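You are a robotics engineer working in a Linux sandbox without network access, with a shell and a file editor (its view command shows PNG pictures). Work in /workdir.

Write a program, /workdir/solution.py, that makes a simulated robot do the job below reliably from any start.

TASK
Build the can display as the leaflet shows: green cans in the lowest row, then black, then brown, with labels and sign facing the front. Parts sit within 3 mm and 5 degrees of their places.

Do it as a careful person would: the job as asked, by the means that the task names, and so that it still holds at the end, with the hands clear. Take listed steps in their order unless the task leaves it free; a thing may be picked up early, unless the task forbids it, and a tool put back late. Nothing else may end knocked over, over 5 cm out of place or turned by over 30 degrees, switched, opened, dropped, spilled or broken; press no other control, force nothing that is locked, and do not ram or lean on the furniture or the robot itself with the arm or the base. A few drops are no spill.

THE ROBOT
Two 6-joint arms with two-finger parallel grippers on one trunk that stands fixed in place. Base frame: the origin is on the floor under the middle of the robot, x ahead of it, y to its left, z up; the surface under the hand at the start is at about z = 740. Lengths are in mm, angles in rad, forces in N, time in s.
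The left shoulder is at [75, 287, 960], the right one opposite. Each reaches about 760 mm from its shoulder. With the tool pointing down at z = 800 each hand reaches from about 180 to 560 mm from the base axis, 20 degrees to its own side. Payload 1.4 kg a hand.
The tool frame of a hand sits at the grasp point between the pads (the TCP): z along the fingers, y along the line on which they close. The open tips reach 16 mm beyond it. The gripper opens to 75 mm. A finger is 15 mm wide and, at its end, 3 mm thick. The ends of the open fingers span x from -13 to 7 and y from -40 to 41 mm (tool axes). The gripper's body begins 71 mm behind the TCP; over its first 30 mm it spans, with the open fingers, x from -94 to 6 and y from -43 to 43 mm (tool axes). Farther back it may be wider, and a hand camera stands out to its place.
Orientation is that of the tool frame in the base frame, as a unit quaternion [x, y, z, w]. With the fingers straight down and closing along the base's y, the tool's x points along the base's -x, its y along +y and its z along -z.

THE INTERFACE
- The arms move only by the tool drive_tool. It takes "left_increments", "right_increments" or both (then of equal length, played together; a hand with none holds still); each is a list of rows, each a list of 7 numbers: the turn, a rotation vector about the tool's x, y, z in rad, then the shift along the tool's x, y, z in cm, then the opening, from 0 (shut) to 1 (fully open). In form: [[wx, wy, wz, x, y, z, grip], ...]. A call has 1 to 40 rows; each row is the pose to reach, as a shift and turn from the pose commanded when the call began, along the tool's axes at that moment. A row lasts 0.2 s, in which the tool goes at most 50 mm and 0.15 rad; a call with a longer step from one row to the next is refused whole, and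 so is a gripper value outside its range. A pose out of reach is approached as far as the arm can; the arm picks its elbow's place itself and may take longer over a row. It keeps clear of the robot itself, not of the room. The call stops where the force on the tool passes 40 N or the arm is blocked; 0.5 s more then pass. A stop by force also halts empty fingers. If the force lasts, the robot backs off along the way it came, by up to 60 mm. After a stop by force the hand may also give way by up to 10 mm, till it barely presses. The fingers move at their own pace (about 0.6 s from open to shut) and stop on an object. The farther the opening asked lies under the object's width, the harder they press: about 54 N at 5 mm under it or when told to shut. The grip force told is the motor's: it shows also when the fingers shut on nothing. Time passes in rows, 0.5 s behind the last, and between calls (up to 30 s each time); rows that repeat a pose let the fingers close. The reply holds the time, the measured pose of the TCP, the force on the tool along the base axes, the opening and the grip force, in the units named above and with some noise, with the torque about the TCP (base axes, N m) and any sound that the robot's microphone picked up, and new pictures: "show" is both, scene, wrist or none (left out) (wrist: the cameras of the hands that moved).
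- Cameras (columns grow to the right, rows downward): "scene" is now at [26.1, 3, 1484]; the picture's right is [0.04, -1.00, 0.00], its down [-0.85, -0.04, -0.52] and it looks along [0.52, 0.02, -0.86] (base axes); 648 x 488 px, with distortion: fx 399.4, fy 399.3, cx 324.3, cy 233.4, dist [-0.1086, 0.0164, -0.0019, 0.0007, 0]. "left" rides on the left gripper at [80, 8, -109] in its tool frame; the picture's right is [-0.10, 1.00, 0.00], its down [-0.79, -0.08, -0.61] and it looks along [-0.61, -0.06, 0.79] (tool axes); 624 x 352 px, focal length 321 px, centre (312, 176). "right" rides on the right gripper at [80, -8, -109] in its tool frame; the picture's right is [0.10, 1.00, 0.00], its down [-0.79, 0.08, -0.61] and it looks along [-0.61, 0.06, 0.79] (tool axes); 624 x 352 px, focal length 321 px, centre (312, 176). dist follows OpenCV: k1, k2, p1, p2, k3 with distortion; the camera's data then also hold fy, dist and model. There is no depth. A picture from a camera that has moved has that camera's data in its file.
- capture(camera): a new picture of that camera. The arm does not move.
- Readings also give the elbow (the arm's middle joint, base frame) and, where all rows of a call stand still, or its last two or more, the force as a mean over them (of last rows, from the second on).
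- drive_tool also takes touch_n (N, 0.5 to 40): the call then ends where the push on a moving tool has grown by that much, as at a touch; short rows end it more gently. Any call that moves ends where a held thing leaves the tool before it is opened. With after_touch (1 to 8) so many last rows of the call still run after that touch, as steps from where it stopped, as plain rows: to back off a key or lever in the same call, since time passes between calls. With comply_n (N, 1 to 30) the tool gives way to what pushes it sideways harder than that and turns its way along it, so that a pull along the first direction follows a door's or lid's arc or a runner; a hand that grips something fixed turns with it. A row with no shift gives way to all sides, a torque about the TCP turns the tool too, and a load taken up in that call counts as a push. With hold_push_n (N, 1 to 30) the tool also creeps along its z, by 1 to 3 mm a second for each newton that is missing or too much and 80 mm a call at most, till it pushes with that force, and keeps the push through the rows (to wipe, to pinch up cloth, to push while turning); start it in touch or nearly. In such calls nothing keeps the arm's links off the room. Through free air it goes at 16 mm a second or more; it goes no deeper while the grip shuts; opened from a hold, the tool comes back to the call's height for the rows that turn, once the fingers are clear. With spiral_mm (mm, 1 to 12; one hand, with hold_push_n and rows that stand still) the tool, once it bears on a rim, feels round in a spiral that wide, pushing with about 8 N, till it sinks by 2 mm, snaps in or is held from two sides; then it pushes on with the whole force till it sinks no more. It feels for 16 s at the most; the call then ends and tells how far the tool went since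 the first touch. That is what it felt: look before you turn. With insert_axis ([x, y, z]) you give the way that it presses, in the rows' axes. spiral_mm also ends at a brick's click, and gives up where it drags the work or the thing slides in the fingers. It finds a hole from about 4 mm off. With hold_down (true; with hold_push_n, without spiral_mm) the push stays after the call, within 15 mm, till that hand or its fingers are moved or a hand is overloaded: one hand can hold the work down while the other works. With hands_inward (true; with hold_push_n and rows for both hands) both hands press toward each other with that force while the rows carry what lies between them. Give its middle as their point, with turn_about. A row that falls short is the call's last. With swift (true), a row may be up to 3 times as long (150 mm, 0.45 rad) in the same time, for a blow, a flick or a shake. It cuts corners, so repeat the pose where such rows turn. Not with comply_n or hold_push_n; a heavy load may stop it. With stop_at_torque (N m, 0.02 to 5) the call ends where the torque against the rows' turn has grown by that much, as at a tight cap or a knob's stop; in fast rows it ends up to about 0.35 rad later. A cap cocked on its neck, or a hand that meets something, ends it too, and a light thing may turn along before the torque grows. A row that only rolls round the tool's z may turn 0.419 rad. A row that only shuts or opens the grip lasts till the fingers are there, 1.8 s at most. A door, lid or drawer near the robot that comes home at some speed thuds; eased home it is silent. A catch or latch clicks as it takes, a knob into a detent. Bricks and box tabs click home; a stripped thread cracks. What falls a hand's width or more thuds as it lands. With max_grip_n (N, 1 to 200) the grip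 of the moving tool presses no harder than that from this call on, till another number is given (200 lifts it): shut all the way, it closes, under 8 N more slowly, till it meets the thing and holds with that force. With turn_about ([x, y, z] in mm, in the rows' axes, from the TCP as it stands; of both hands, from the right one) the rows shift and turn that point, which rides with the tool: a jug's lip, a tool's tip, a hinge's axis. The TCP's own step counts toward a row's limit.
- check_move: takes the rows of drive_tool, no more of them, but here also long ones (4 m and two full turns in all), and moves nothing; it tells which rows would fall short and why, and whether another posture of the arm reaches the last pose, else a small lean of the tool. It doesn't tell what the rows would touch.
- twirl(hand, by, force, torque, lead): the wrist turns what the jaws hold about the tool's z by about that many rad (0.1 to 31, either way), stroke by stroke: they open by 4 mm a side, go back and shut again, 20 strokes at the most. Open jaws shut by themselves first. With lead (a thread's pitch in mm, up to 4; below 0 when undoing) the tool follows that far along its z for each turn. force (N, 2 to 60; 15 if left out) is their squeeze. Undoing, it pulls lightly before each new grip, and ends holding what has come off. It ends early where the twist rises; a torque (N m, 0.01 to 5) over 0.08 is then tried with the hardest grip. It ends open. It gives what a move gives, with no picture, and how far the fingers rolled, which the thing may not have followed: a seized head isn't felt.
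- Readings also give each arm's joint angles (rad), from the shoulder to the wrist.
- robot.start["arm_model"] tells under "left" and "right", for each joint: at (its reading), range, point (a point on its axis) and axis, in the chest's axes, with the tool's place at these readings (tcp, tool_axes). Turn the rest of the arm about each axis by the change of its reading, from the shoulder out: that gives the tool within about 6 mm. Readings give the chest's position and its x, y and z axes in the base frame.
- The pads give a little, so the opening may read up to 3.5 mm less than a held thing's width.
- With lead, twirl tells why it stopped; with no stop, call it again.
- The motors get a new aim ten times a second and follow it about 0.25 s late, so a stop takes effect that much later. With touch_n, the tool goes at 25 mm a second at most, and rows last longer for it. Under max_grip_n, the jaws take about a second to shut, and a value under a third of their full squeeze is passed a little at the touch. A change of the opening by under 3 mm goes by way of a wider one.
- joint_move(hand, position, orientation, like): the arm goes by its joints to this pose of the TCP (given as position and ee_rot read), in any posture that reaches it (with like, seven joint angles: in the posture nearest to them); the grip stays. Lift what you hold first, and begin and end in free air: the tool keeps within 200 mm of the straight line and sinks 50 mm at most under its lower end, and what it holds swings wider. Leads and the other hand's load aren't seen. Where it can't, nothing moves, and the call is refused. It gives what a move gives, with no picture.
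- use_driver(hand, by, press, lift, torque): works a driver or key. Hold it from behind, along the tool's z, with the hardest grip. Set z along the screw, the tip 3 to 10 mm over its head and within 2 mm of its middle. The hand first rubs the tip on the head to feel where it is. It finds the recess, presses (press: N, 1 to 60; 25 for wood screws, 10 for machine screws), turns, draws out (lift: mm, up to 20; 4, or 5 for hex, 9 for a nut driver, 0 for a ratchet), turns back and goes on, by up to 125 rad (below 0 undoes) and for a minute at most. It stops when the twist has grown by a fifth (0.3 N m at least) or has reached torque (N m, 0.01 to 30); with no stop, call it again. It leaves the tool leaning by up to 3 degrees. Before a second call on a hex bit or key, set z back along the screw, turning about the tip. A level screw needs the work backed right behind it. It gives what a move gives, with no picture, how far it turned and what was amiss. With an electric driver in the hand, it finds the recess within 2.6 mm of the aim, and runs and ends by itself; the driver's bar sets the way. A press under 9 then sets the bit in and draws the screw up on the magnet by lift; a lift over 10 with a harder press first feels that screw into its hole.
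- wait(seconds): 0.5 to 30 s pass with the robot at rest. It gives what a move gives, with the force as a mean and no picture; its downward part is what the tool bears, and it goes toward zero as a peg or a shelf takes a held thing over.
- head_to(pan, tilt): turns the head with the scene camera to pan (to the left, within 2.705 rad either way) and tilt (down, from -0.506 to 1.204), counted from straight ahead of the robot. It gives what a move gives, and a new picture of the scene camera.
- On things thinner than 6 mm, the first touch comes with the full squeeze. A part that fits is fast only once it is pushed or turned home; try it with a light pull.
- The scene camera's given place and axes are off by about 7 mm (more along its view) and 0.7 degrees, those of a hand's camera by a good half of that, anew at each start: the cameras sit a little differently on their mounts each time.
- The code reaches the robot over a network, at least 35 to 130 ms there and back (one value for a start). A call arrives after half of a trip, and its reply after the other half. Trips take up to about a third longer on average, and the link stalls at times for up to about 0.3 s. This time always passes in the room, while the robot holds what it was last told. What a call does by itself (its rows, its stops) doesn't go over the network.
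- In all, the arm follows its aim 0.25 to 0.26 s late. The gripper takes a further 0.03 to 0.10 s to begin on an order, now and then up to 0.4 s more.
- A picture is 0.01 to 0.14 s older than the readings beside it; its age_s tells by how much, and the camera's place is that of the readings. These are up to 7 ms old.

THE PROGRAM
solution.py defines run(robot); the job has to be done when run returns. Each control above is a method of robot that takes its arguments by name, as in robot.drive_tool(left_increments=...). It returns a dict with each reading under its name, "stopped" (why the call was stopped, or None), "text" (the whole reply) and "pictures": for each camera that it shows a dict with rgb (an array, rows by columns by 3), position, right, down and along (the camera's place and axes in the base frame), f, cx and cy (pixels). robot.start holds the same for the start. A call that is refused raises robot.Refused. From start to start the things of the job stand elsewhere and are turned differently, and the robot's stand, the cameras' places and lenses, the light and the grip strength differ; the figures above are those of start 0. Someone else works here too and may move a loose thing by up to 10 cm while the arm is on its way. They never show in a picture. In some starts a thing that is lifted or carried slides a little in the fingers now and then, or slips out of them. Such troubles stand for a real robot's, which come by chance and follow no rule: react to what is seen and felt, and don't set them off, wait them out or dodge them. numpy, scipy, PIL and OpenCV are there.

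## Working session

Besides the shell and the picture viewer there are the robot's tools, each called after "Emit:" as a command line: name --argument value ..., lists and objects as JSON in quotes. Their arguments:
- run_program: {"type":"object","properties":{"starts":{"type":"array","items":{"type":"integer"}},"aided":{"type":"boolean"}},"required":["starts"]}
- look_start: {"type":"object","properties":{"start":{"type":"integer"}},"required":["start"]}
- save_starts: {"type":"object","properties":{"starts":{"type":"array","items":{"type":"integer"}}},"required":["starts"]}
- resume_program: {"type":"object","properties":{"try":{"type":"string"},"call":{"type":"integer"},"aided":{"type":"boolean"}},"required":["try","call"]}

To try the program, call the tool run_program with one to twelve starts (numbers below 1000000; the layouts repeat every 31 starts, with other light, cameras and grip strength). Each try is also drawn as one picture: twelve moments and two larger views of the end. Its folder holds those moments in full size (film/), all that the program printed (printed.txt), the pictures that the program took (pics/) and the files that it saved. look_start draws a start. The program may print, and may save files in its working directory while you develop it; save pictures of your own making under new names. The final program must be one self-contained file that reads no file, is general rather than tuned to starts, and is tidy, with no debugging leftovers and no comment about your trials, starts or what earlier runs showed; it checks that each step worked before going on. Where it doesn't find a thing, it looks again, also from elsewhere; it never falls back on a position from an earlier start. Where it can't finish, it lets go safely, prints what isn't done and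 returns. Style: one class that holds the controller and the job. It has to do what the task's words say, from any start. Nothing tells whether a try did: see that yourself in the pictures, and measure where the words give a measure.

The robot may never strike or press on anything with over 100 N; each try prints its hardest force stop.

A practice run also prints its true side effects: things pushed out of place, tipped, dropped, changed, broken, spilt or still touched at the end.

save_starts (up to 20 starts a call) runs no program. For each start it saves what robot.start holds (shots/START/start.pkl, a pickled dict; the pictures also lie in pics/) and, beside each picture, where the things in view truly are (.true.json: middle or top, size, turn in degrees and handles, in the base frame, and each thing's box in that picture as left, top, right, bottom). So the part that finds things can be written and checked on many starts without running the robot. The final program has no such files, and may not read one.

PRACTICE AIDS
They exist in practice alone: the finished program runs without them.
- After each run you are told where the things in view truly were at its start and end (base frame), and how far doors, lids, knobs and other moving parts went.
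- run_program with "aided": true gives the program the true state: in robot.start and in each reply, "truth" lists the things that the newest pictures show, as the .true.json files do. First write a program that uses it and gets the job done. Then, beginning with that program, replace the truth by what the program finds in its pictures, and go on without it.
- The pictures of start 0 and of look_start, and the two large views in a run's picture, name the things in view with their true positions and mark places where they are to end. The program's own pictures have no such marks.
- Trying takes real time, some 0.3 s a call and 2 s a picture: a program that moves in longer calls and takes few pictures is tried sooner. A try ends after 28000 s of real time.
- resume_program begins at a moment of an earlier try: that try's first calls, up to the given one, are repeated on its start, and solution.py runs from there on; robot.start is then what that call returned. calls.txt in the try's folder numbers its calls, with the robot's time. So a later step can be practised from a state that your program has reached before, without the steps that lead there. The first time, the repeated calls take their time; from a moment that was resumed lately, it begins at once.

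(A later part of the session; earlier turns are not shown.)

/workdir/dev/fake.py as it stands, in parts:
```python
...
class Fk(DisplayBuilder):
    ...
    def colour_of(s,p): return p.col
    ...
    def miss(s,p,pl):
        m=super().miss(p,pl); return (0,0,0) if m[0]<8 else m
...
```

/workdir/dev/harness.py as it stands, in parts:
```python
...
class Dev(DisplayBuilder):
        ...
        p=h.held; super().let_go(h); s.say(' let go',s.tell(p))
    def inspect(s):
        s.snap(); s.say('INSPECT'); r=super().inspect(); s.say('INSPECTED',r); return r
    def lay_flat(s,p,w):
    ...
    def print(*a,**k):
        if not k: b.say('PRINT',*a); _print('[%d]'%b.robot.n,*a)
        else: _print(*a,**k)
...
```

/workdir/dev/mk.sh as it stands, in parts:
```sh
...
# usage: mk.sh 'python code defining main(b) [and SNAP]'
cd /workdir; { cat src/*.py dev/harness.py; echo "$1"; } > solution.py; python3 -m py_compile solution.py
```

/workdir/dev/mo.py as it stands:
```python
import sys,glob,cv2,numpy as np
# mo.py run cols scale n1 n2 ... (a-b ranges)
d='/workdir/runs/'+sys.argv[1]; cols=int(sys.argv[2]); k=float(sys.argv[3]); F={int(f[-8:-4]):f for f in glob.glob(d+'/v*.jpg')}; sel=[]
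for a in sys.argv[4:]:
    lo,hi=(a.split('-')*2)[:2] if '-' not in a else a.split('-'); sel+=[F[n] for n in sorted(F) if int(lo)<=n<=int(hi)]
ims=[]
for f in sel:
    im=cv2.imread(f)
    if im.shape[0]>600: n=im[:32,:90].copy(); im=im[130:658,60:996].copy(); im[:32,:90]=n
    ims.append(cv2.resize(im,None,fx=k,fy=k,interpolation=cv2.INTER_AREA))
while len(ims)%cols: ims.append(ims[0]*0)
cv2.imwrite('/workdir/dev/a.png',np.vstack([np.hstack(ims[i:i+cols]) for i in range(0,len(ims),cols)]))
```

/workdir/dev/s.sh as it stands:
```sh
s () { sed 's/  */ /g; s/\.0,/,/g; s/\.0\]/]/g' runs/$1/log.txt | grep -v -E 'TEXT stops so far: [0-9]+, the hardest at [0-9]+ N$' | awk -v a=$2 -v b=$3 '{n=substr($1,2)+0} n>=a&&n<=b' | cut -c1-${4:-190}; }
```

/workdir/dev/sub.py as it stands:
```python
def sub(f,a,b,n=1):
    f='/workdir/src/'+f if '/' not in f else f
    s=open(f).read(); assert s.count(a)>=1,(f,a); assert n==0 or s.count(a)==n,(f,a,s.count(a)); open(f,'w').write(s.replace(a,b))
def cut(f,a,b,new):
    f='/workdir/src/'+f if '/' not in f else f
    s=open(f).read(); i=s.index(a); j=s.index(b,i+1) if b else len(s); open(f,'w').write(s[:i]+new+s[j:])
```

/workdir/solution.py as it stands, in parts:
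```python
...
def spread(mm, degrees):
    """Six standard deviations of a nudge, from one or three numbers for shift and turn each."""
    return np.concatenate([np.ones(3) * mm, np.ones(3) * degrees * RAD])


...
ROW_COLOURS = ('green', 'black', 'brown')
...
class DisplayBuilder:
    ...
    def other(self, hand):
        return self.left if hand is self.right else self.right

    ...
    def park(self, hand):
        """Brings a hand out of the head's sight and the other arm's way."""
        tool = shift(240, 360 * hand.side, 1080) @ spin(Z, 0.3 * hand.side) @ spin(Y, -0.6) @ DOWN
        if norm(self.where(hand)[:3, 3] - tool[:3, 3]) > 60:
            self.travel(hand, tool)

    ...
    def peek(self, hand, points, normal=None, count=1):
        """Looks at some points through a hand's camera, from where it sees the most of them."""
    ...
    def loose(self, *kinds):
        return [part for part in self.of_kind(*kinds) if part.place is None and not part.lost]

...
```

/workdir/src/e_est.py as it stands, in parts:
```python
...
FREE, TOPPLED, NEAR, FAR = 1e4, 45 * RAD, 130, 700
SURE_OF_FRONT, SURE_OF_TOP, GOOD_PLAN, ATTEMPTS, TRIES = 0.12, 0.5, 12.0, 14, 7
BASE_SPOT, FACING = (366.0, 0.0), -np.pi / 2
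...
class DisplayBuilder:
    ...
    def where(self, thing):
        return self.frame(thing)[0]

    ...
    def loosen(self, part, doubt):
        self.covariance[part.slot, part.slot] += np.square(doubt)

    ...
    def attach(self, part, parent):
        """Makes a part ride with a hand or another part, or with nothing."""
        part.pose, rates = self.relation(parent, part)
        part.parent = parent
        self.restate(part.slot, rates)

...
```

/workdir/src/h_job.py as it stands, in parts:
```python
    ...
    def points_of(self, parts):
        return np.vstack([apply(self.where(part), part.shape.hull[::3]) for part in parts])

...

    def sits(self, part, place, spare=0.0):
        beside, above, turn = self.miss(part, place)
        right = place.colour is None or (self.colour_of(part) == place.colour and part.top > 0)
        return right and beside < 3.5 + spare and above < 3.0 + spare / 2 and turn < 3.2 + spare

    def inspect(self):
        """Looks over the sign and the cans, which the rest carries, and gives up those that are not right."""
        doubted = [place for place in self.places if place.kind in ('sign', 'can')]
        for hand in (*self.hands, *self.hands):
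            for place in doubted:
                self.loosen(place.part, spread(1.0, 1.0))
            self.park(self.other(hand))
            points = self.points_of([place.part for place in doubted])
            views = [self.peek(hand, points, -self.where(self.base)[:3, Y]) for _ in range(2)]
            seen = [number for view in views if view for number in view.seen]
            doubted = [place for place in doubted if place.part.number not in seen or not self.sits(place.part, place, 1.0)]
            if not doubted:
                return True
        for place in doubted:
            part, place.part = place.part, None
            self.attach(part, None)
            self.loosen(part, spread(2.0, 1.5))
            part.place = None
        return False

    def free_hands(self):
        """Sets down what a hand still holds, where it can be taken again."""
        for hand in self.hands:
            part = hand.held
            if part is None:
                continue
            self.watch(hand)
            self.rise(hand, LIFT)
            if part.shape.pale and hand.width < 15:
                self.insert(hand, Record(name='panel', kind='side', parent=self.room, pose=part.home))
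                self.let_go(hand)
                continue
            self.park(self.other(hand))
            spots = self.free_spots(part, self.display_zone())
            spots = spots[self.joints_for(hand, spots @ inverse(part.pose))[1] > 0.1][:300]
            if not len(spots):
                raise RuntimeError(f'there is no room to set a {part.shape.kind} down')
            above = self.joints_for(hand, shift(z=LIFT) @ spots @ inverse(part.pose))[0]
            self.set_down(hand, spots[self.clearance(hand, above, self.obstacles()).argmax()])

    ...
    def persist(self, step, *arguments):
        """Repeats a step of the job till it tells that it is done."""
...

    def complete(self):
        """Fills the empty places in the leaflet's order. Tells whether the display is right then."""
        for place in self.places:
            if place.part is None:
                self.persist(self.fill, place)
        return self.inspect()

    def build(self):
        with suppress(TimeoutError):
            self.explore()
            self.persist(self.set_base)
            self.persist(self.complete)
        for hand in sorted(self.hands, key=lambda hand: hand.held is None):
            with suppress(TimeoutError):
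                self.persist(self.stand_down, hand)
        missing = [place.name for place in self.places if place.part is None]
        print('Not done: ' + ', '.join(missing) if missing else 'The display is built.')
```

```bash
cd /workdir; grep -n -A8 'def miss' src/h_job.py; grep -A30 -m1 'INSPECT$' runs/043_start221/log.txt | sed 's/  */ /g' | cut -c1-170; cat src/d_words.py
```

```text
304:    def miss(self, part, place):
305-        """How far a part's underside is beside and above its place (mm), and how far it faces aside (degrees)."""
306-        t = inverse(place.pose) @ self.relation(place.parent, part)[0]
307-        feet = part.shape.hull[part.shape.hull[:, Z] < 0.5]
308-        off = apply(t @ spin(Z, -yaw_of(t)) if part.shape.round else t, feet) - feet
309-        return norm(off[:, :2]).max(), off[:, Z].max(), abs(yaw_of(t)) / RAD
310-
311-    def tools_at(self, hand, place, poses):
312-        """The poses of the tool that put the held part at these poses, seen from a place."""
[651 1250s] INSPECT
[656 1264s] miss sign6 1.9 -0.5 0.5 [-1.2 -0.4 -0.6] [ 0.5 -0. -0.5] 
[656 1264s] miss can12 1.0 1.0 0.8 [0.9 0.3 0.4] [-1.2 0.4 0.8] 
[656 1264s] miss can10 1.5 2.2 1.7 [-0.1 1.5 0.9] [-1.6 2.1 -1.7] 
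[656 1264s] miss can14 2.6 0.5 2.0 [ 0.9 -2.4 0.3] [0.3 0.1 2. ] 
[656 1264s] miss can8 1.2 0.9 3.9 [-0.2 -1.2 0.2] [ 1.1 -0.7 -3.9] 
[656 1264s] miss can7 0.7 1.5 0.3 [0.1 0.7 0.4] [-1.4 2. 0.3] 
[656 1264s] miss can9 0.5 0.6 0.1 [ 0.5 0. -0.1] [-1.2 1.1 0.1] 
[656 1264s] miss can13 0.9 -0.3 0.1 [-0.5 0.7 -0.5] [-0.1 0.4 0.1] 
[661 1275s] miss can11 0.8 0.5 2.7 [-0.6 0.6 0.2] [ 0.1 0.7 -2.7] 
[661 1275s] INSPECTED True
[662 1281s] PRINT The display is built.


# ------------------------------------------------------------------ print: labels, strip and sign

LABEL_HEIGHTS = np.arange(8.0, 49.0, 2.0)
LABEL_NORMALS = -spin(Z, np.arange(360) * RAD)[:, :3, Y]
# Patches of the label: from and to degrees right of its front, from and to height, how fully covered.
LABEL_INK = ((-82, -73, 3, 52, 0.5), (70, 79, 3, 52, 0.5), (-29, 52, 34, 45, 0.3), (-28, -23, 34, 47, 0.9),
             (-13, -8, 34, 45, 0.9), (-1, 4, 34, 45, 0.9), (11, 16, 34, 45, 0.9), (24, 29, 34, 45, 0.9),
             (35, 39, 34, 39, 0.8), (46, 51, 34, 45, 0.9), (-31, 57, 22, 26, 0.35), (-31, 10, 9, 12, 0.25),
             (29, 60, 9, 12, 0.25), (-59, -57, 22, 42, 0.25), (-43, -41, 22, 42, 0.25), (-54, -46, 9, 20, 0.15))
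LABEL_WHITE = ((-152, -101, 10, 46, 0.8), (92, 137, 12, 43, 1.0), (99, 130, 21, 38, 0.3))
# The channel that shows the print best, and how bright paper and ink are in it.
LABEL_TONES = {'green': (0, 0.55, 0.15), 'black': (2, 0.25, 0.9), 'brown': (2, 0.35, 0.8)}


def label_picture(colour):
    _, paper, ink = LABEL_TONES[colour]
    picture = np.full((len(LABEL_HEIGHTS), 360), paper)
    for patches, tone in ((LABEL_INK, ink), (LABEL_WHITE, 1.0)):
        for left, right, low, high, cover in patches:
            rows = (LABEL_HEIGHTS >= low) & (LABEL_HEIGHTS <= high)
            picture[np.ix_(rows, np.arange(left, right + 1))] = paper + cover * (tone - paper)
    return gaussian_filter(picture, (0.5, 1.5), mode=('nearest', 'wrap'))


def detail_of(picture, weights):
    """An unrolled can without its shading."""
    picture = np.log(picture)
    mean, total = (gaussian_filter(a, (3, 14), mode=('nearest', 'wrap')) for a in (picture * weights, weights))
    return picture - mean / (total + 1e-6)


def label_match(colours, weights, colour):
    """How well an unrolled can fits the label, for each degree that the can may be turned by."""
    def correlate(a, b):
        return np.fft.irfft((np.fft.rfft(a) * np.conj(np.fft.rfft(b))).sum(axis=0))

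    seen = detail_of(colours[..., LABEL_TONES[colour][0]], weights)
    model = detail_of(label_picture(colour), np.ones_like(weights))
    return correlate(seen * weights, model) / np.sqrt(
        ((seen ** 2 * weights).sum() + 1) * (correlate(weights, model ** 2) + 0.01 * weights.sum()))


def label_tones(colours, weights, turn):
    """How green and how brown a can is: by its paper, and by the print's contrast in red and blue."""
    picture = np.roll(label_picture('black'), turn, axis=1)
    paper = (gaussian_filter(picture, (0.7, 3), mode=('nearest', 'wrap')) < 0.3) & (weights > 0)
    red, green, blue = np.log(np.median(colours[paper if paper.any() else weights > 0], axis=0))
    model = detail_of(picture, weights) * weights
    in_red, in_blue = (abs((detail_of(colours[..., channel], weights) * model).sum()) for channel in (0, 2))
    return np.array([green - red, 1.5 * red - blue - 1.5 * min(in_red / (in_blue + 1e-6), 1.0)])


def lead_of(scores):
    """The best of 360 scores, in degrees, and by how much it beats those of other turns."""
    best = int(scores.argmax())
    return best, scores[best] - np.roll(scores, -best)[14:-14].max()


# ------------------------------------------------------------------ the room

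LEAFLET_HALF, LEAFLET_HEIGHT = 216.0, 380.0
TRUNK = [((-300, -425, 0), (172, 425, 853)), ((-300, -90, 0), (90, 90, 1600)),
         ((30, 242, 850), (120, 332, 1005)), ((30, -332, 850), (120, -242, 1005))]
FLOOR_PLAN = np.stack(np.meshgrid(np.arange(150, 850, 2.5), np.arange(-650, 700, 2.5), TABLE, indexing='ij'), axis=-1)[:, :, 0]


def cells_of(points):
    """The rows and columns of FLOOR_PLAN that points lie over."""
    cells = np.round((points[..., :2] - FLOOR_PLAN[0, 0, :2]) / 2.5).astype(int)
    return tuple(np.moveaxis(np.clip(cells, 0, np.array(FLOOR_PLAN.shape[:2]) - 1), -1, 0))


def find_room(view, camera):
    """The x of the table's front edge, the y of its left edge and the leaflet's foot, if it shows."""
    step, low = 2.5, np.array([100.0, -400.0])
    image, mask = from_above(view, camera, TABLE, low, (1000, 750), step)
    xs, ys = (low[i] + step * np.arange(size) for i, size in enumerate(image.shape[1::-1]))
    warmth = np.log(image[..., 0] + 10) - np.log(image[..., 2] + 10)
    middle_x, middle_y = (xs > 320) & (xs < 620), (ys > 0) & (ys < 400)
    wood = (warmth > 0.6 * np.median(warmth[middle_y][:, middle_x])) & (mask > 0)
    front = xs[(xs < 400) & (wood[middle_y].mean(axis=0) < 0.45)].max(initial=150.0) + 8
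    left = ys[(ys > 300) & (wood[:, (xs > 280) & (xs < 820)].mean(axis=1) < 0.2)].min(initial=750.0)
    grid = np.stack([*np.meshgrid(*[step * np.arange(-104, 105)] * 2), np.zeros((209, 209))], axis=-1)
    best, leaflet = 0.55, None
    for yaw in np.arange(-24, 25, 2) * RAD:
        behind, beside = np.moveaxis(apply(spin(Z, -yaw), grid)[..., :2], -1, 0)
        sheet = (behind > 0) & (behind < 25) & (np.abs(beside) < LEAFLET_HALF)
        round_it = (behind > -15) & (behind < 25) & (np.abs(beside) < LEAFLET_HALF + 20) & ~sheet
        merit = cv2.filter2D(wood.astype(np.float32), -1, round_it / round_it.sum() - sheet / sheet.sum())
        merit *= (xs > 500) & (xs < 830)
        row, column = np.unravel_index(merit.argmax(), merit.shape)
        if merit[row, column] > best:
            best, leaflet = merit[row, column], flat(xs[column], ys[row], yaw)
    return front, left, leaflet
```

```bash
cd /workdir; . dev/s.sh; s 043_start222 92 125 200; echo; s 043_start238 100 135 200; echo; s 043_start238 512 552 200; grep -h -c 'work False' runs/043_start*/log.txt | tr '\n' ' '; sed -n '100,110p' runs/043_start222/calls.txt | cut -c1-200
```

```text
[95 190s] lined 3 [-0.6 -0.1 0.7] [-0.3 0.1 0.2] 
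[98 195s] shut 14.8 off [-1. 1.1 -1.2] [ 0. -0.2 -0.2]
[98 195s] drag 30 [376.7 87. ] -90
[103 201s] TEXT stops so far: 1, the hardest at 40 N | stopped in row 3 (left hand): the force on the tool passed its limit at 40 N (the readings are from after the stop); the commanded pose is now th
[107 206s] PRINT Setback: the left arm stopped: stopped in row 3 (left hand): the force on the tool passed its limit at 40 N (the readings are from after the stop); the commanded pose is now the measu
[108 206s] look scene 13 seen; shor3*0.10/1.00/2
[110 213s] reach left base0 est [502.7 124.5 740. ] yaw -133.6 tilt 0.0 grasp 32 [-127.5 40. 29.2] tilt 30
[116 229s] lined 2 [-1.2 -0.1 1.1] [ 0.2 -1.2 0.2] 
[117 229s] lined 0 [-1.4 -0.2 0.9] [ 0.2 -1.2 0.3] 
[120 234s] shut 15.1 off [ 1.1 0.6 -0.9] [-0.1 -0. 0. ]
[120 234s] drag 23 [380. 87.] -90

[101 210s] shut 15.1 off [-1.3 0.7 1.2] [ 0.1 -0. 0. ]
[101 210s] drag 26 [366. 90.] -90
[106 216s] look left 3 seen;
[106 216s] dragged base0 est [419.8 124.8 740. ] yaw -34.6 tilt 0.0
[107 216s] reach left base0 est [430.5 131.2 740. ] yaw -28.8 tilt 0.0 grasp 42 [-127.5 80. 29.2] tilt 30
[113 229s] lined 2 [-0.9 0. 1. ] [-0.1 0. -0.3] 
[114 229s] lined 0 [-0.9 0. 1. ] [-0.1 0.1 -0.3] 
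[117 234s] shut 15.1 off [-1. 0.2 0.8] [-0. 0.1 -0.2]
[117 234s] drag 22 [366. 90.] -90
[118 236s] TEXT left hand out of reach, approached as far as the arm can: row 4 (row 4: the arm would meet the robot's body; short by 11.0 mm and 0.052 rad)
[121 240s] PRINT Setback: the left arm fell short
[122 240s] reach left base0 est [406.3 131.1 740. ] yaw -27.6 tilt 0.0 grasp 82 [127.5 40. 29.2] tilt 30
[128 254s] lined 2 [ 1. -0. -0.5] [-0.3 0. -0.3] 
[130 256s] lined 1 [ 0.3 -0. 0.1] [-0.3 -0.5 -0.2] 
[133 261s] shut 15.1 off [ 0.6 0.1 -0. ] [ 0. -0.2 0.1]
[133 261s] drag 21 [366. 90.] -90

[513 942s] shut 51.8 off [-1.7 1.1 -0.7] [-0.3 -0.1 -0.1]
[515 945s] look right 3 seen; can14*0.78/0.00/1
[515 945s] insert black can 2 of the middle row
[516 948s] TEXT stopped in row 8 (right hand): the held thing left the tool; the commanded pose is now the measured one
[518 950s] PRINT Setback: the right arm stopped: stopped in row 8 (right hand): the held thing left the tool; the commanded pose is now the measured one
[519 951s] PRINT Setback: a part slipped out of the right hand
[519 951s] locate can14 [ 413.5 -156.1 852. ]
[527 972s] hint [ 466. -229.8 771.4] -> 0.71 [ 465.1 -229.1 768.4] tilt 1
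[529 978s] look right 7 seen; base0*0.49/1.00/2 sign6*0.23/1.00/0
[529 978s] hint [281.7 -78.2 818. ] -> 0.42 [305.9 -23.9 837.1] tilt 92
[531 984s] hint [414.8 -81.8 789.6] -> 0.38 [412.7 -81.3 789.9] tilt 86
[533 989s] hint [ 400.3 -131.4 879.9] -> 0.65 [ 465.6 -227.9 770.8] tilt 8
[535 996s] located can14 est [ 466.3 -227.9 739.4] yaw -55.8 tilt 0.6 top 0.80
[536 996s] reach right can14 est [ 466.3 -227.8 739.4] yaw -54.8 tilt 0.6 grasp 57 [ 0. 0. 38.] tilt 30
[542 1008s] shut 52.1 off [1. 0.9 0.5] [-0.4 0.2 0. ]
[544 1010s] insert black can 2 of the middle row
[545 1014s] TEXT stopped in row 9 (right hand): the held thing left the tool; the commanded pose is now the measured one
[547 1016s] PRINT Setback: the right arm stopped: stopped in row 9 (right hand): the held thing left the tool; the commanded pose is now the measured one
[548 1018s] PRINT Setback: a part slipped out of the right hand
[548 1018s] locate can14 [ 419.8 -168.7 895.8]
[552 1026s] located can14 est [ 462.4 -223.1 740. ] yaw -0.0 tilt 0.0 top 0.10
1 0 1 0 0 1 1 0 0 1 0 4 100 196.9 s capture
101 198.7 s drive_tool
102 198.8 s capture
103 200.7 s drive_tool
104 201.6 s joint_move
105 202.4 s joint_move
106 204.0 s drive_tool
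107 206.4 s drive_tool
108 206.5 s capture
109 213.0 s drive_tool
110 213.1 s capture
```

```bash
cd /workdir; . dev/s.sh; s 043_start222 26 95 150; python dev/mo.py 043_start222 2 0.7 96 100 102 108
```

```text
[26 64s] surveyed 15 room 256 568 base0:0.20 sign6:0.22 can7:0.26 can8:0.66 can9:0.67 can10:0.64 can11:0.69 can12:0.09 can13:0.56 can14:0.59 black gre
[26 64s] STEP set_base
[27 64s] shunt shor3 [625.2 437. ] 70 tilt 0
[27 64s] reach left shor3 est [555.7 404.1 740. ] yaw 89.5 tilt 0.0 grasp 37 [-20. 0. 18.7] tilt 30
[39 91s] shut 59.7 off [ 1.4 -0.5 -2.2] [ 0.3 -0.3 0.2]
[47 106s] let go shor3 est [626.3 433.2 744.5] yaw 69.6 tilt 0.4
[48 106s] shunt long1 [483.9 451. ] 55 tilt 0
[48 106s] reach left long1 est [466.6 402.3 739.9] yaw 87.4 tilt 0.0 grasp 3 [ 0. 0. 18.7] tilt 10
[53 116s] shut 59.7 off [-0.3 0. -2.8] [ 0.2 -0.2 -0.1]
[60 129s] let go long1 est [483.3 450.9 740.4] yaw 54.9 tilt 0.1
[61 129s] reach left base0 est [548.2 110.6 739.9] yaw -170.7 tilt 0.0 grasp 82 [127.5 40. 29.2] tilt 30
[69 146s] lined 3 [ 1.3 -0.1 -1.4] [ 0.3 -0.5 0.2] 
[72 150s] lined 2 [ 0. -0. 0.1] [-0.3 0. 0.3] 
[75 155s] shut 15.1 off [-0.8 -0.1 0.2] [-0.1 0. 0.2]
[75 155s] drag 36 [375.3 93. ] -90
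[82 164s] dragged base0 est [495.1 128.5 739.9] yaw -163.9 tilt 0.0
[83 164s] look scene 13 seen; shor3*0.29/0.07/0
[85 170s] reach left base0 est [495.1 128.5 739.9] yaw -163.9 tilt 0.0 grasp 83 [127.5 40. 28.4] tilt 40
[91 185s] lined 2 [0.3 0.2 1.1] [-0.7 0.6 0.2] 
[95 190s] lined 3 [-0.6 -0.1 0.7] [-0.3 0.1 0.2] 
```

View /workdir/dev/a.png

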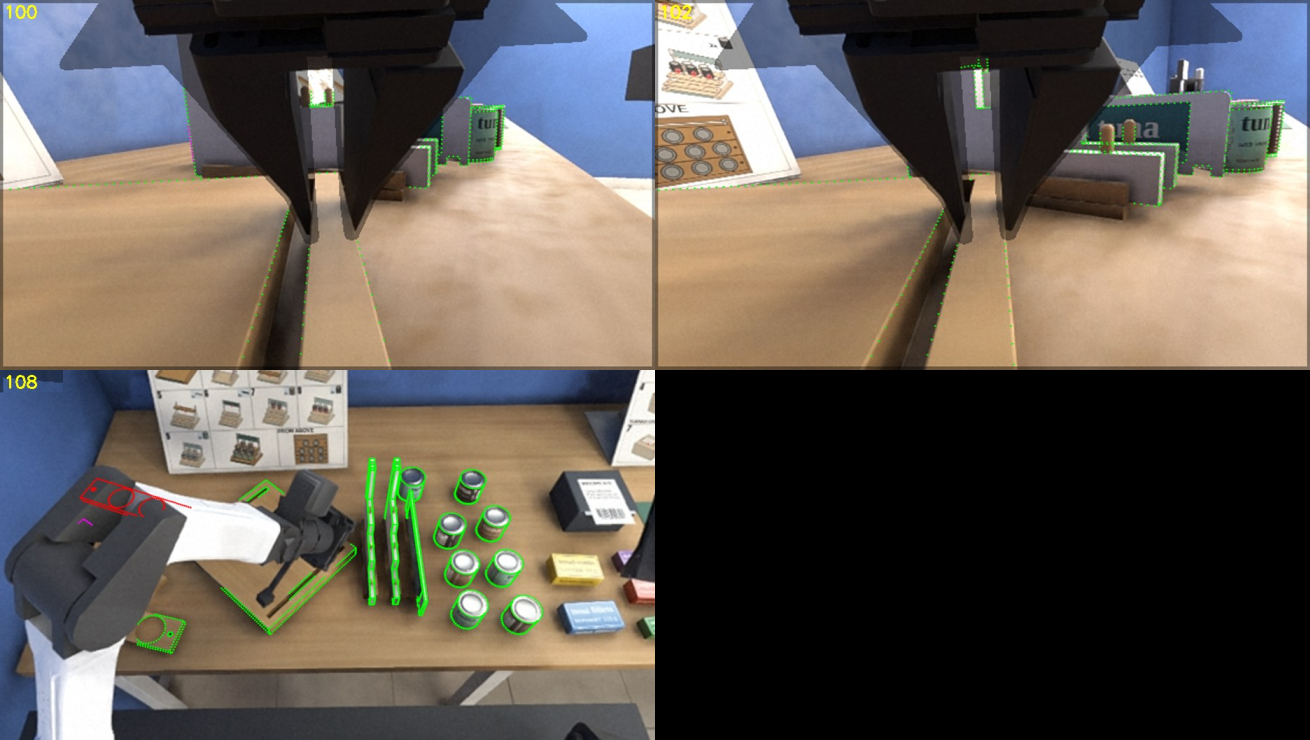

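```bash
cd /workdir; cat > dev/t2.py <<'E'
exec(open('dev/sub.py').read())
cut('src/h_job.py',"    def sits(self, part, place, spare=0.0):","    def free_hands(self):",'''    def sits(self, part, place, spare=0.0):
        beside, above, turn = self.miss(part, place)
        right = place.colour is None or (self.colour_of(part) == place.colour and part.top > 0)
        return right and beside < 3.5 + spare and above < 3.0 + spare / 2 and turn < ASKEW + spare

    def inspect(self, places):
        """Looks over the sign and the cans, which the rest carries, and gives up those that are not right."""
        doubted = [place for place in places if place.kind in ('sign', 'can')]
        for hand in (*self.hands, *self.hands):
            for place in doubted:
                self.loosen(place.part, spread(1.0, 1.0))
            self.park(self.other(hand))
            points = self.points_of([place.part for place in doubted])
            views = [self.peek(hand, points, -self.where(self.base)[:3, Y]) for _ in range(2)]
            seen = [number for view in views if view for number in view.seen]
            doubted = [place for place in doubted if place.part.number not in seen or not self.sits(place.part, place, 1.0)]
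            for place in doubted:
                if place.part.number in seen and self.miss(place.part, place)[2] > ASKEW + 1.0:
                    self.give_up(place)
            doubted = [place for place in doubted if place.part]
            if not doubted:
                break
        for place in doubted:
            self.give_up(place)

    def give_up(self, place):
        """Takes a place to be empty again, and its part to be loose."""
        part, place.part = place.part, None
        self.attach(part, None)
        self.loosen(part, spread(2.0, 1.5))
        part.place = None

''')
cut('src/h_job.py',"    def complete(self):","    def build(self):",'''    def complete(self, places):
        """Fills these places in the leaflet's order where they are empty. Tells whether all are right then."""
        for place in places:
            if place.part is None:
                self.persist(self.fill, place)
        self.inspect(places)
        return all(place.part for place in places)

''')
sub('src/h_job.py',"""            self.persist(self.complete)
""","""            for colour in ROW_COLOURS[::-1]:
                last = max(i for i, place in enumerate(self.places) if place.colour == colour)
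                self.persist(self.complete, self.places[:last + 1])
""")
sub('src/e_est.py',"SURE_OF_FRONT, SURE_OF_TOP, GOOD_PLAN, ATTEMPTS, TRIES = 0.12, 0.5, 12.0, 14, 7","SURE_OF_FRONT, SURE_OF_TOP, ASKEW = 0.12, 0.5, 2.7\nGOOD_PLAN, ATTEMPTS, TRIES = 12.0, 14, 7")
sub('dev/harness.py',"def inspect(s):","def inspect(s,*a):"); sub('dev/harness.py',"r=super().inspect();","r=super().inspect(*a);")
E
python dev/t2.py; grep -n 'ROW_COLOURS' src/*.py | head -3; grep -n inspect dev/fake.py; cat src/*.py > solution.py; cat > dev/lint.py <<'E'
import ast,re,collections
s=open('/workdir/solution.py').read(); t=ast.parse(s)
names=collections.Counter(re.findall(r'[A-Za-z_]\w*',s))
for n in ast.walk(t):
    if isinstance(n,ast.FunctionDef) and names[n.name]<2: print('unused def',n.name)
for n in t.body:
    if isinstance(n,ast.Assign):
        for m in ast.walk(n.targets[0]):
            if isinstance(m,ast.Name) and names[m.id]<2: print('unused const',m.id)
    if isinstance(n,(ast.Import,ast.ImportFrom)):
        for a in n.names:
            if names[a.asname or a.name]<2: print('unused import',a.name)
for f in ast.walk(t):
    if isinstance(f,ast.FunctionDef):
        loads={m.id for m in ast.walk(f) if isinstance(m,ast.Name) and isinstance(m.ctx,ast.Load)}
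        for m in ast.walk(f):
            if isinstance(m,ast.Name) and isinstance(m.ctx,ast.Store) and m.id not in loads and m.id!='_': print('unused local',f.name,m.id)
            if isinstance(m,ast.arg) and m.arg not in loads and m.arg!='self': print('unused arg',f.name,m.arg)
print(len(s.split('\n')),'lines; longest',max(map(len,s.split('\n'))),'over 130:',sum(len(l)>130 for l in s.split('\n')), 'classes',[n.name for n in t.body if isinstance(n,ast.ClassDef)])
E
python dev/lint.py; grep -n -E 'print\(|open\(|#' solution.py | cut -c1-170; cat src/z_run.py
```

```text
src/c_shapes.py:12:ROW_COLOURS = ('green', 'black', 'brown')
src/c_work.py:14:    for (name, kind, (y, z)), colour in list(zip(rows, ROW_COLOURS))[::-1]:
src/e_est.py:351:        scores, upended = (max((label_match(colours[::way, ::way], weights[::way, ::way], colour) for colour in ROW_COLOURS), key=np.max)
unused def __init__
2464 lines; longest 143 over 130: 9 classes ['DisplayBuilder']
22:# ------------------------------------------------------------------ poses (4 x 4 matrices)
112:# ------------------------------------------------------------------ the arms
128:# Balls (x, y, z, radius) that fill a finger, with y counted from its pad, and the rest of a hand.
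232:# ------------------------------------------------------------------ the parts
233:# A part's origin is the middle of its underside. Its front is -y; a side's low step is at -x.
400:# ------------------------------------------------------------------ solids: what is in the way
447:# ------------------------------------------------------------------ where parts go and how they are taken
555:# ------------------------------------------------------------------ pictures
799:# ------------------------------------------------------------------ print: labels, strip and sign
803:# Patches of the label: from and to degrees right of its front, from and to height, how fully covered.
809:# The channel that shows the print best, and how bright paper and ink are in it.
857:# ------------------------------------------------------------------ the room
895:# ------------------------------------------------------------------ the robot at work
906:# Per arm: the place of its root; zero, flex, sag and play of its joints; its camera's mount; the remainder.
942:    # ---- what is believed about arms, cameras and parts
1069:    # ---- seeing
1162:            self.read_print(view, self.parts[number])
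1215:    def read_print(self, view, part):
1366:    # ---- moving an arm
1515:    # ---- finding a way
1671:    # ---- planning: grasps, free spots and the base's way
1848:    # ---- finding the parts
1938:                    self.read_print(view, part)
2027:    # ---- handling one part
2200:                print('Setback:', setback)
2207:    # ---- the job
2430:                print('Setback:', setback)
2459:        print('Not done: ' + ', '.join(missing) if missing else 'The display is built.')


def run(robot):
    DisplayBuilder(robot).build()
```

```bash
cd /workdir; awk 'length>126{print FILENAME":"FNR": "$0}' src/*.py; awk 'length>120' solution.py | wc -l
```

```text
src/c_work.py:11:     places = [place(f'{name} side', 'side', flat(x, 0, np.pi / 2, floor)) for name, x in (('left', -SLOT_X), ('right', SLOT_X))]
src/c_work.py:15:         places += [place(f'{colour} can {i + 1} of the {name} row', 'can', shift(x, y, floor + z + SHELF_TOP - WELL_DEPTH), colour)
src/c_work.py:26:         rows.append((tool, width, min(width + 2 * play, FULL_OPENING), cost + (8 if best_tilt else 2) * (tilt - best_tilt * RAD) ** 2))
src/c_work.py:50:         rows = pinches([(x, 0, 2.5, abs(x) / 25) for x in (0, 20, -20, 45, -45)], (0, 180), range(-20, 51, 10), 60, 8, by_tips=True)
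src/c_work.py:96:         phases = [phase(3.5, step((-4, 0, 2), (0.8, 0, 0), pitch=8), step((1, 0, -2), (0.6, 0, -1)), step((0, 0, -2), (0, 0, -1)))]
src/c_work.py:99:         phases = [phase(PEG_HEIGHT - 0.8, step((0, 0, PEG_HEIGHT))), phase(7.0, step((0, 0, 5), (0, 0, -0.7)), step((0, 0, -1), (0, 0, -1.5)))]
src/d_vision.py:226:     shade = np.log(from_above(view, camera, floor + BASE_TOP, low - rim * step, np.add(high, rim * step), step)[0][..., 0] + 20)
src/d_words.py:66: FLOOR_PLAN = np.stack(np.meshgrid(np.arange(150, 850, 2.5), np.arange(-650, 700, 2.5), TABLE, indexing='ij'), axis=-1)[:, :, 0]
src/e_est.py:216:             solids = self.in_room(self.room.rest) + [solid for other, own in view.solids if other is not part for solid in own]
src/e_est.py:229:         return edges[~behind_solids(eye, edges[:, 0], solids_of(shape.boxes[:3] if shape.pegs else shape.boxes, shift()), -0.6)]
src/e_est.py:351:         scores, upended = (max((label_match(colours[::way, ::way], weights[::way, ::way], colour) for colour in ROW_COLOURS), key=np.max)
src/e_est.py:416:             moves = np.array([*product(*[np.arange(-far, far + 1, step)] * 2, [0])]) + self.random.uniform(-0.5, 0.5, 3) * step
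src/e_est.py:444:                 best = max(best, ((2 * fits[0].share + (fits[1].share if fits[1] else 0.45)) / 3, t), key=lambda entry: entry[0])
src/f_move.py:119:             rates, sink = 1000 * (np.array(moved) - miss).T, np.eye(6)[SHOULDER] / 1000 / (tools[0] - tools[1 + SHOULDER])[Z, 3]
src/f_move.py:140:         rows = np.maximum(norm(np.diff(marks, axis=0)).max(axis=1) / 3.5, norm(np.diff(pushes, axis=0)) / 0.35).astype(int) + 1
src/f_move.py:261:         usable = (leeway > 0.05) & (self.clearance(hand, joints, self.obstacles(), apart) > 30 + min(self.unsureness(hand), 25))
src/g_plan.py:14:             carried = t @ np.array([[over_place(part.shape.kind)], [WAYS_IN[part.shape.kind].touch], [shift()]]) @ grasps.tools[chosen]
src/g_plan.py:48:         """Poses where a part would rest clear of the others and of a zone. A panel stays in its groove or lies on the base."""
src/g_plan.py:55:             spots[:, :3, 3] = apply(self.where(self.base), self.random.normal((0, 0, BASE_TOP + 4.5), (30, 30, 0), (count, 3)))
src/g_plan.py:59:             near = self.random.normal(0, (60, 40, 0.3), (count * 2 // 3, 3)) * self.random.uniform(0.2, 1.5, (count * 2 // 3, 1))
src/g_plan.py:93:         for i in np.concatenate([order[:20], order[20:400:10], order[400::max(len(order) // (300 if part.fallen else 40), 1)]]):
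src/g_plan.py:94:             costs = [self.grasp_costs(hand, part, spots[i], np.minimum(a, b), solids) for hand, a, b in zip(self.hands, here, there)]
src/h_job.py:268:             if part.number not in views[0].missed and any([part.number in view.seen for view in views] + [max(shares, default=0) > 0.7]):
46
```

```bash
cd /workdir; cp -r src src_bak10; cat > dev/wrap.py <<'E'
import glob,re,ast
def depths(lines,i):
    """stack of open bracket columns for every column of line i"""
    st=[]; 
    for k in range(max(0,i-6),i+1):
        l=lines[k]; q=None; out=[]
        if k<i and not st and False: continue
        if not st and l.strip().startswith(('"""','#')): 
            if k==i: return None
            continue
        for c,ch in enumerate(l):
            out.append((list(st),q))
            if q: q=None if ch==q else q
            elif ch in '\'"': q=ch
            elif ch in '([{': st.append(c)
            elif ch in ')]}' and st: st.pop()
    return out
for f in sorted(glob.glob('src/*.py')):
    L=open(f).read().split('\n'); i=0
    while i<len(L):
        l=L[i]
        if len(l)>120:
            d=depths(L,i); best=None
            for c in range(40,121) if d else ():
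                st,q=d[c]
                if not st or q or l[c]!=' ': continue
                rest=l[c+1:]; kind=0 if rest.startswith('for ') and not l[:c].endswith('async') else 1 if l[c-1]==',' else 2 if rest.startswith(('if ','and ','or ','+ ','- ','@ ','& ')) else None
                if kind is None: continue
                new=' '*(st[-1]+1)+rest
                if len(new)>120: continue
                cost=len(st)*10+kind*3+st[-1]/8-c/40
                if best is None or cost<best[0]: best=(cost,c,new)
            if best: L[i:i+1]=[l[:best[1]],best[2]]; print(L[i]); print(L[i+1]); print()
            else: print('MANUAL',f,l)
        i+=1
    open(f,'w').write('\n'.join(L))
E
python dev/wrap.py
```

```text
    floor, rows = BASE_TOP - SLOT_DEPTH, list(zip(('lowest', 'middle', 'top'), ('long row', 'long row', 'short row'),
                                                  STEPS))

    places = [place(f'{name} side', 'side', flat(x, 0, np.pi / 2, floor))
              for name, x in (('left', -SLOT_X), ('right', SLOT_X))]

        places += [place(f'{colour} can {i + 1} of the {name} row', 'can',
                         shift(x, y, floor + z + SHELF_TOP - WELL_DEPTH), colour)

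        rows.append((tool, width, min(width + 2 * play, FULL_OPENING),
                     cost + (8 if best_tilt else 2) * (tilt - best_tilt * RAD) ** 2))

        rows = pinches([(x, y, BASE_TOP - PINCH_DEPTH, abs(y) / 100) for x in (-127.5, 127.5)
                        for y in range(-80, 81, 40)],

        rows += [(spin(Z, turn * RAD) @ STANDING @ tool, *rest) for turn in range(0, 360, 15)
                 for tool, *rest in by_ends]

        rows = pinches([(x, 0, 2.5, abs(x) / 25) for x in (0, 20, -20, 45, -45)], (0, 180), range(-20, 51, 10), 60, 8,
                       by_tips=True)

    return Record(**{key: np.array(column)
                     for key, column in zip(('tools', 'widths', 'openings', 'costs'), zip(*rows))})

        return Record(under=under, poses=np.array([t for t, _ in steps]),
                      pushes=np.array([push for _, push in steps], float))

        phases = [phase(top - 3, step((9, 2.3, top), (0, -1.0, 0), 12, -5),
                        step((8, 0, top - 9), (0, -0.6, -0.5), 0, -5)),

        phases = [phase(3.5, step((-4, 0, 2), (0.8, 0, 0), pitch=8), step((1, 0, -2), (0.6, 0, -1)),
                        step((0, 0, -2), (0, 0, -1)))]

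        phases = [phase(PEG_HEIGHT - 0.8, step((0, 0, PEG_HEIGHT))),
                  phase(7.0, step((0, 0, 5), (0, 0, -0.7)), step((0, 0, -1), (0, 0, -1.5)))]

        steps = random.normal(size=(len(trials), 30, 6)) * np.minimum(0.6,
                                                                      scale * blur / (sizes + 1e-6)) * (sizes > 0.3)

    shade = np.log(from_above(view, camera, floor + BASE_TOP, low - rim * step, np.add(high, rim * step),
                              step)[0][..., 0] + 20)

FLOOR_PLAN = np.stack(np.meshgrid(np.arange(150, 850, 2.5), np.arange(-650, 700, 2.5), TABLE, indexing='ij'),
                      axis=-1)[:, :, 0]

                      mount=inverse(tool) @ view.told,
                      field=Record(mask=view.mask, focal=view.focal, centre=view.centre),

            solids = self.in_room(self.room.rest) + [solid for other, own in view.solids if other is not part
                                                     for solid in own]

        return edges[~behind_solids(eye, edges[:, 0],
                                    solids_of(shape.boxes[:3] if shape.pegs else shape.boxes, shift()), -0.6)]

        moved = norm(project(view, apply(fit.pose, edges[:, 0]))
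                     - project(view, apply(inverse(camera) @ t, edges[:, 0])))

                self.fuse(view, parts[0], fit.seen,
                          fit.information @ inverse(np.eye(6) + rough @ rough.T @ fit.information))

        scores, upended = (max((label_match(colours[::way, ::way], weights[::way, ::way], colour)
                                for colour in ROW_COLOURS), key=np.max)

        others, own = [other for other in self.known(*STOCK)
                       if other is not part], solids_of(shape.boxes, t, shape.round)

        deepest = min([gaps.min()] + [distances(apply(self.where(other), other.shape.hull), own).min()
                                      for other in others])

            moves = np.array([*product(*[np.arange(-far, far + 1, step)] * 2, [0])]) + self.random.uniform(-0.5, 0.5,
                                                                                                           3) * step

MANUAL src/e_est.py         """Looks in two views at once for a part that has fallen near a pose. Gives the best share of hits, and where."""
                best = max(best, ((2 * fits[0].share + (fits[1].share if fits[1] else 0.45)) / 3, t),
                           key=lambda entry: entry[0])

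            rows += [(last + (aim - last) * (i + 1) / count, grip if i + 1 < count else next_grip)
                     for i in range(count)]

            rates, sink = 1000 * (np.array(moved)
                                  - miss).T, np.eye(6)[SHOULDER] / 1000 / (tools[0] - tools[1 + SHOULDER])[Z, 3]

                path = np.linspace(now, self.joints_for(hand, tool)[0] - height * sink,
                                   int(abs(left - height) / 6) + 3)[1:]

        rows = np.maximum(norm(np.diff(marks, axis=0)).max(axis=1) / 3.5,
                          norm(np.diff(pushes, axis=0)) / 0.35).astype(int) + 1

        path, forces = (np.vstack([[*np.linspace(a, b, count + 1)[1:], b, b]
                                   for a, b, count in zip(ends, ends[1:], rows)])

        usable = (leeway > 0.05) & (self.clearance(hand, joints, self.obstacles(), apart) > 30
                                    + min(self.unsureness(hand), 25))

            carried = t @ np.array([[over_place(part.shape.kind)], [WAYS_IN[part.shape.kind].touch],
                                    [shift()]]) @ grasps.tools[chosen]

MANUAL src/g_plan.py         """Poses where a part would rest clear of the others and of a zone. A panel stays in its groove or lies on the base."""
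            spots[:, :3, 3] = apply(self.where(self.base),
                                    self.random.normal((0, 0, BASE_TOP + 4.5), (30, 30, 0), (count, 3)))

            spots, zone = spots @ spin(X,
                                       self.random.choice((-0.5, 0.5), count) * np.pi) @ shift(*-part.shape.middle), []

            near = self.random.normal(0, (60, 40, 0.3),
                                      (count * 2 // 3, 3)) * self.random.uniform(0.2, 1.5, (count * 2 // 3, 1))

        moved = norm(spots[:, :3, 3] - start[:3, 3]) + (0 if part.shape.round else 60) * norm(spots[:, :3, X]
                                                                                              - start[:3, X])

        for i in np.concatenate([order[:20], order[20:400:10],
                                 order[400::max(len(order) // (300 if part.fallen else 40), 1)]]):

            costs = [self.grasp_costs(hand, part, spots[i], np.minimum(a, b), solids)
                     for hand, a, b in zip(self.hands, here, there)]

            return next((y for y in np.arange(BASE_SPOT[Y], 330, 3.0) if gap([flat(x, y, a) for a in yaws]) > least),
                        None)

MANUAL src/h_job.py         """Looks at a part from one side and the other till its print has told which way it faces. Tells whether it has."""
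            if part.number not in views[0].missed and any([part.number in view.seen for view in views]
                                                          + [max(shares, default=0) > 0.7]):

        steps = np.array([(*(b - a)[:2, 3], wrap(yaw_of(b) - yaw_of(a)) * BASE_GYRATION)
                          for a, b in zip(poses, poses[1:])])

        parts = [part for part in self.loose(place.kind) if place.colour is None
                 or self.colour_of(part) == place.colour]

            doubted = [place for place in doubted if place.part.number not in seen
                       or not self.sits(place.part, place, 1.0)]
```

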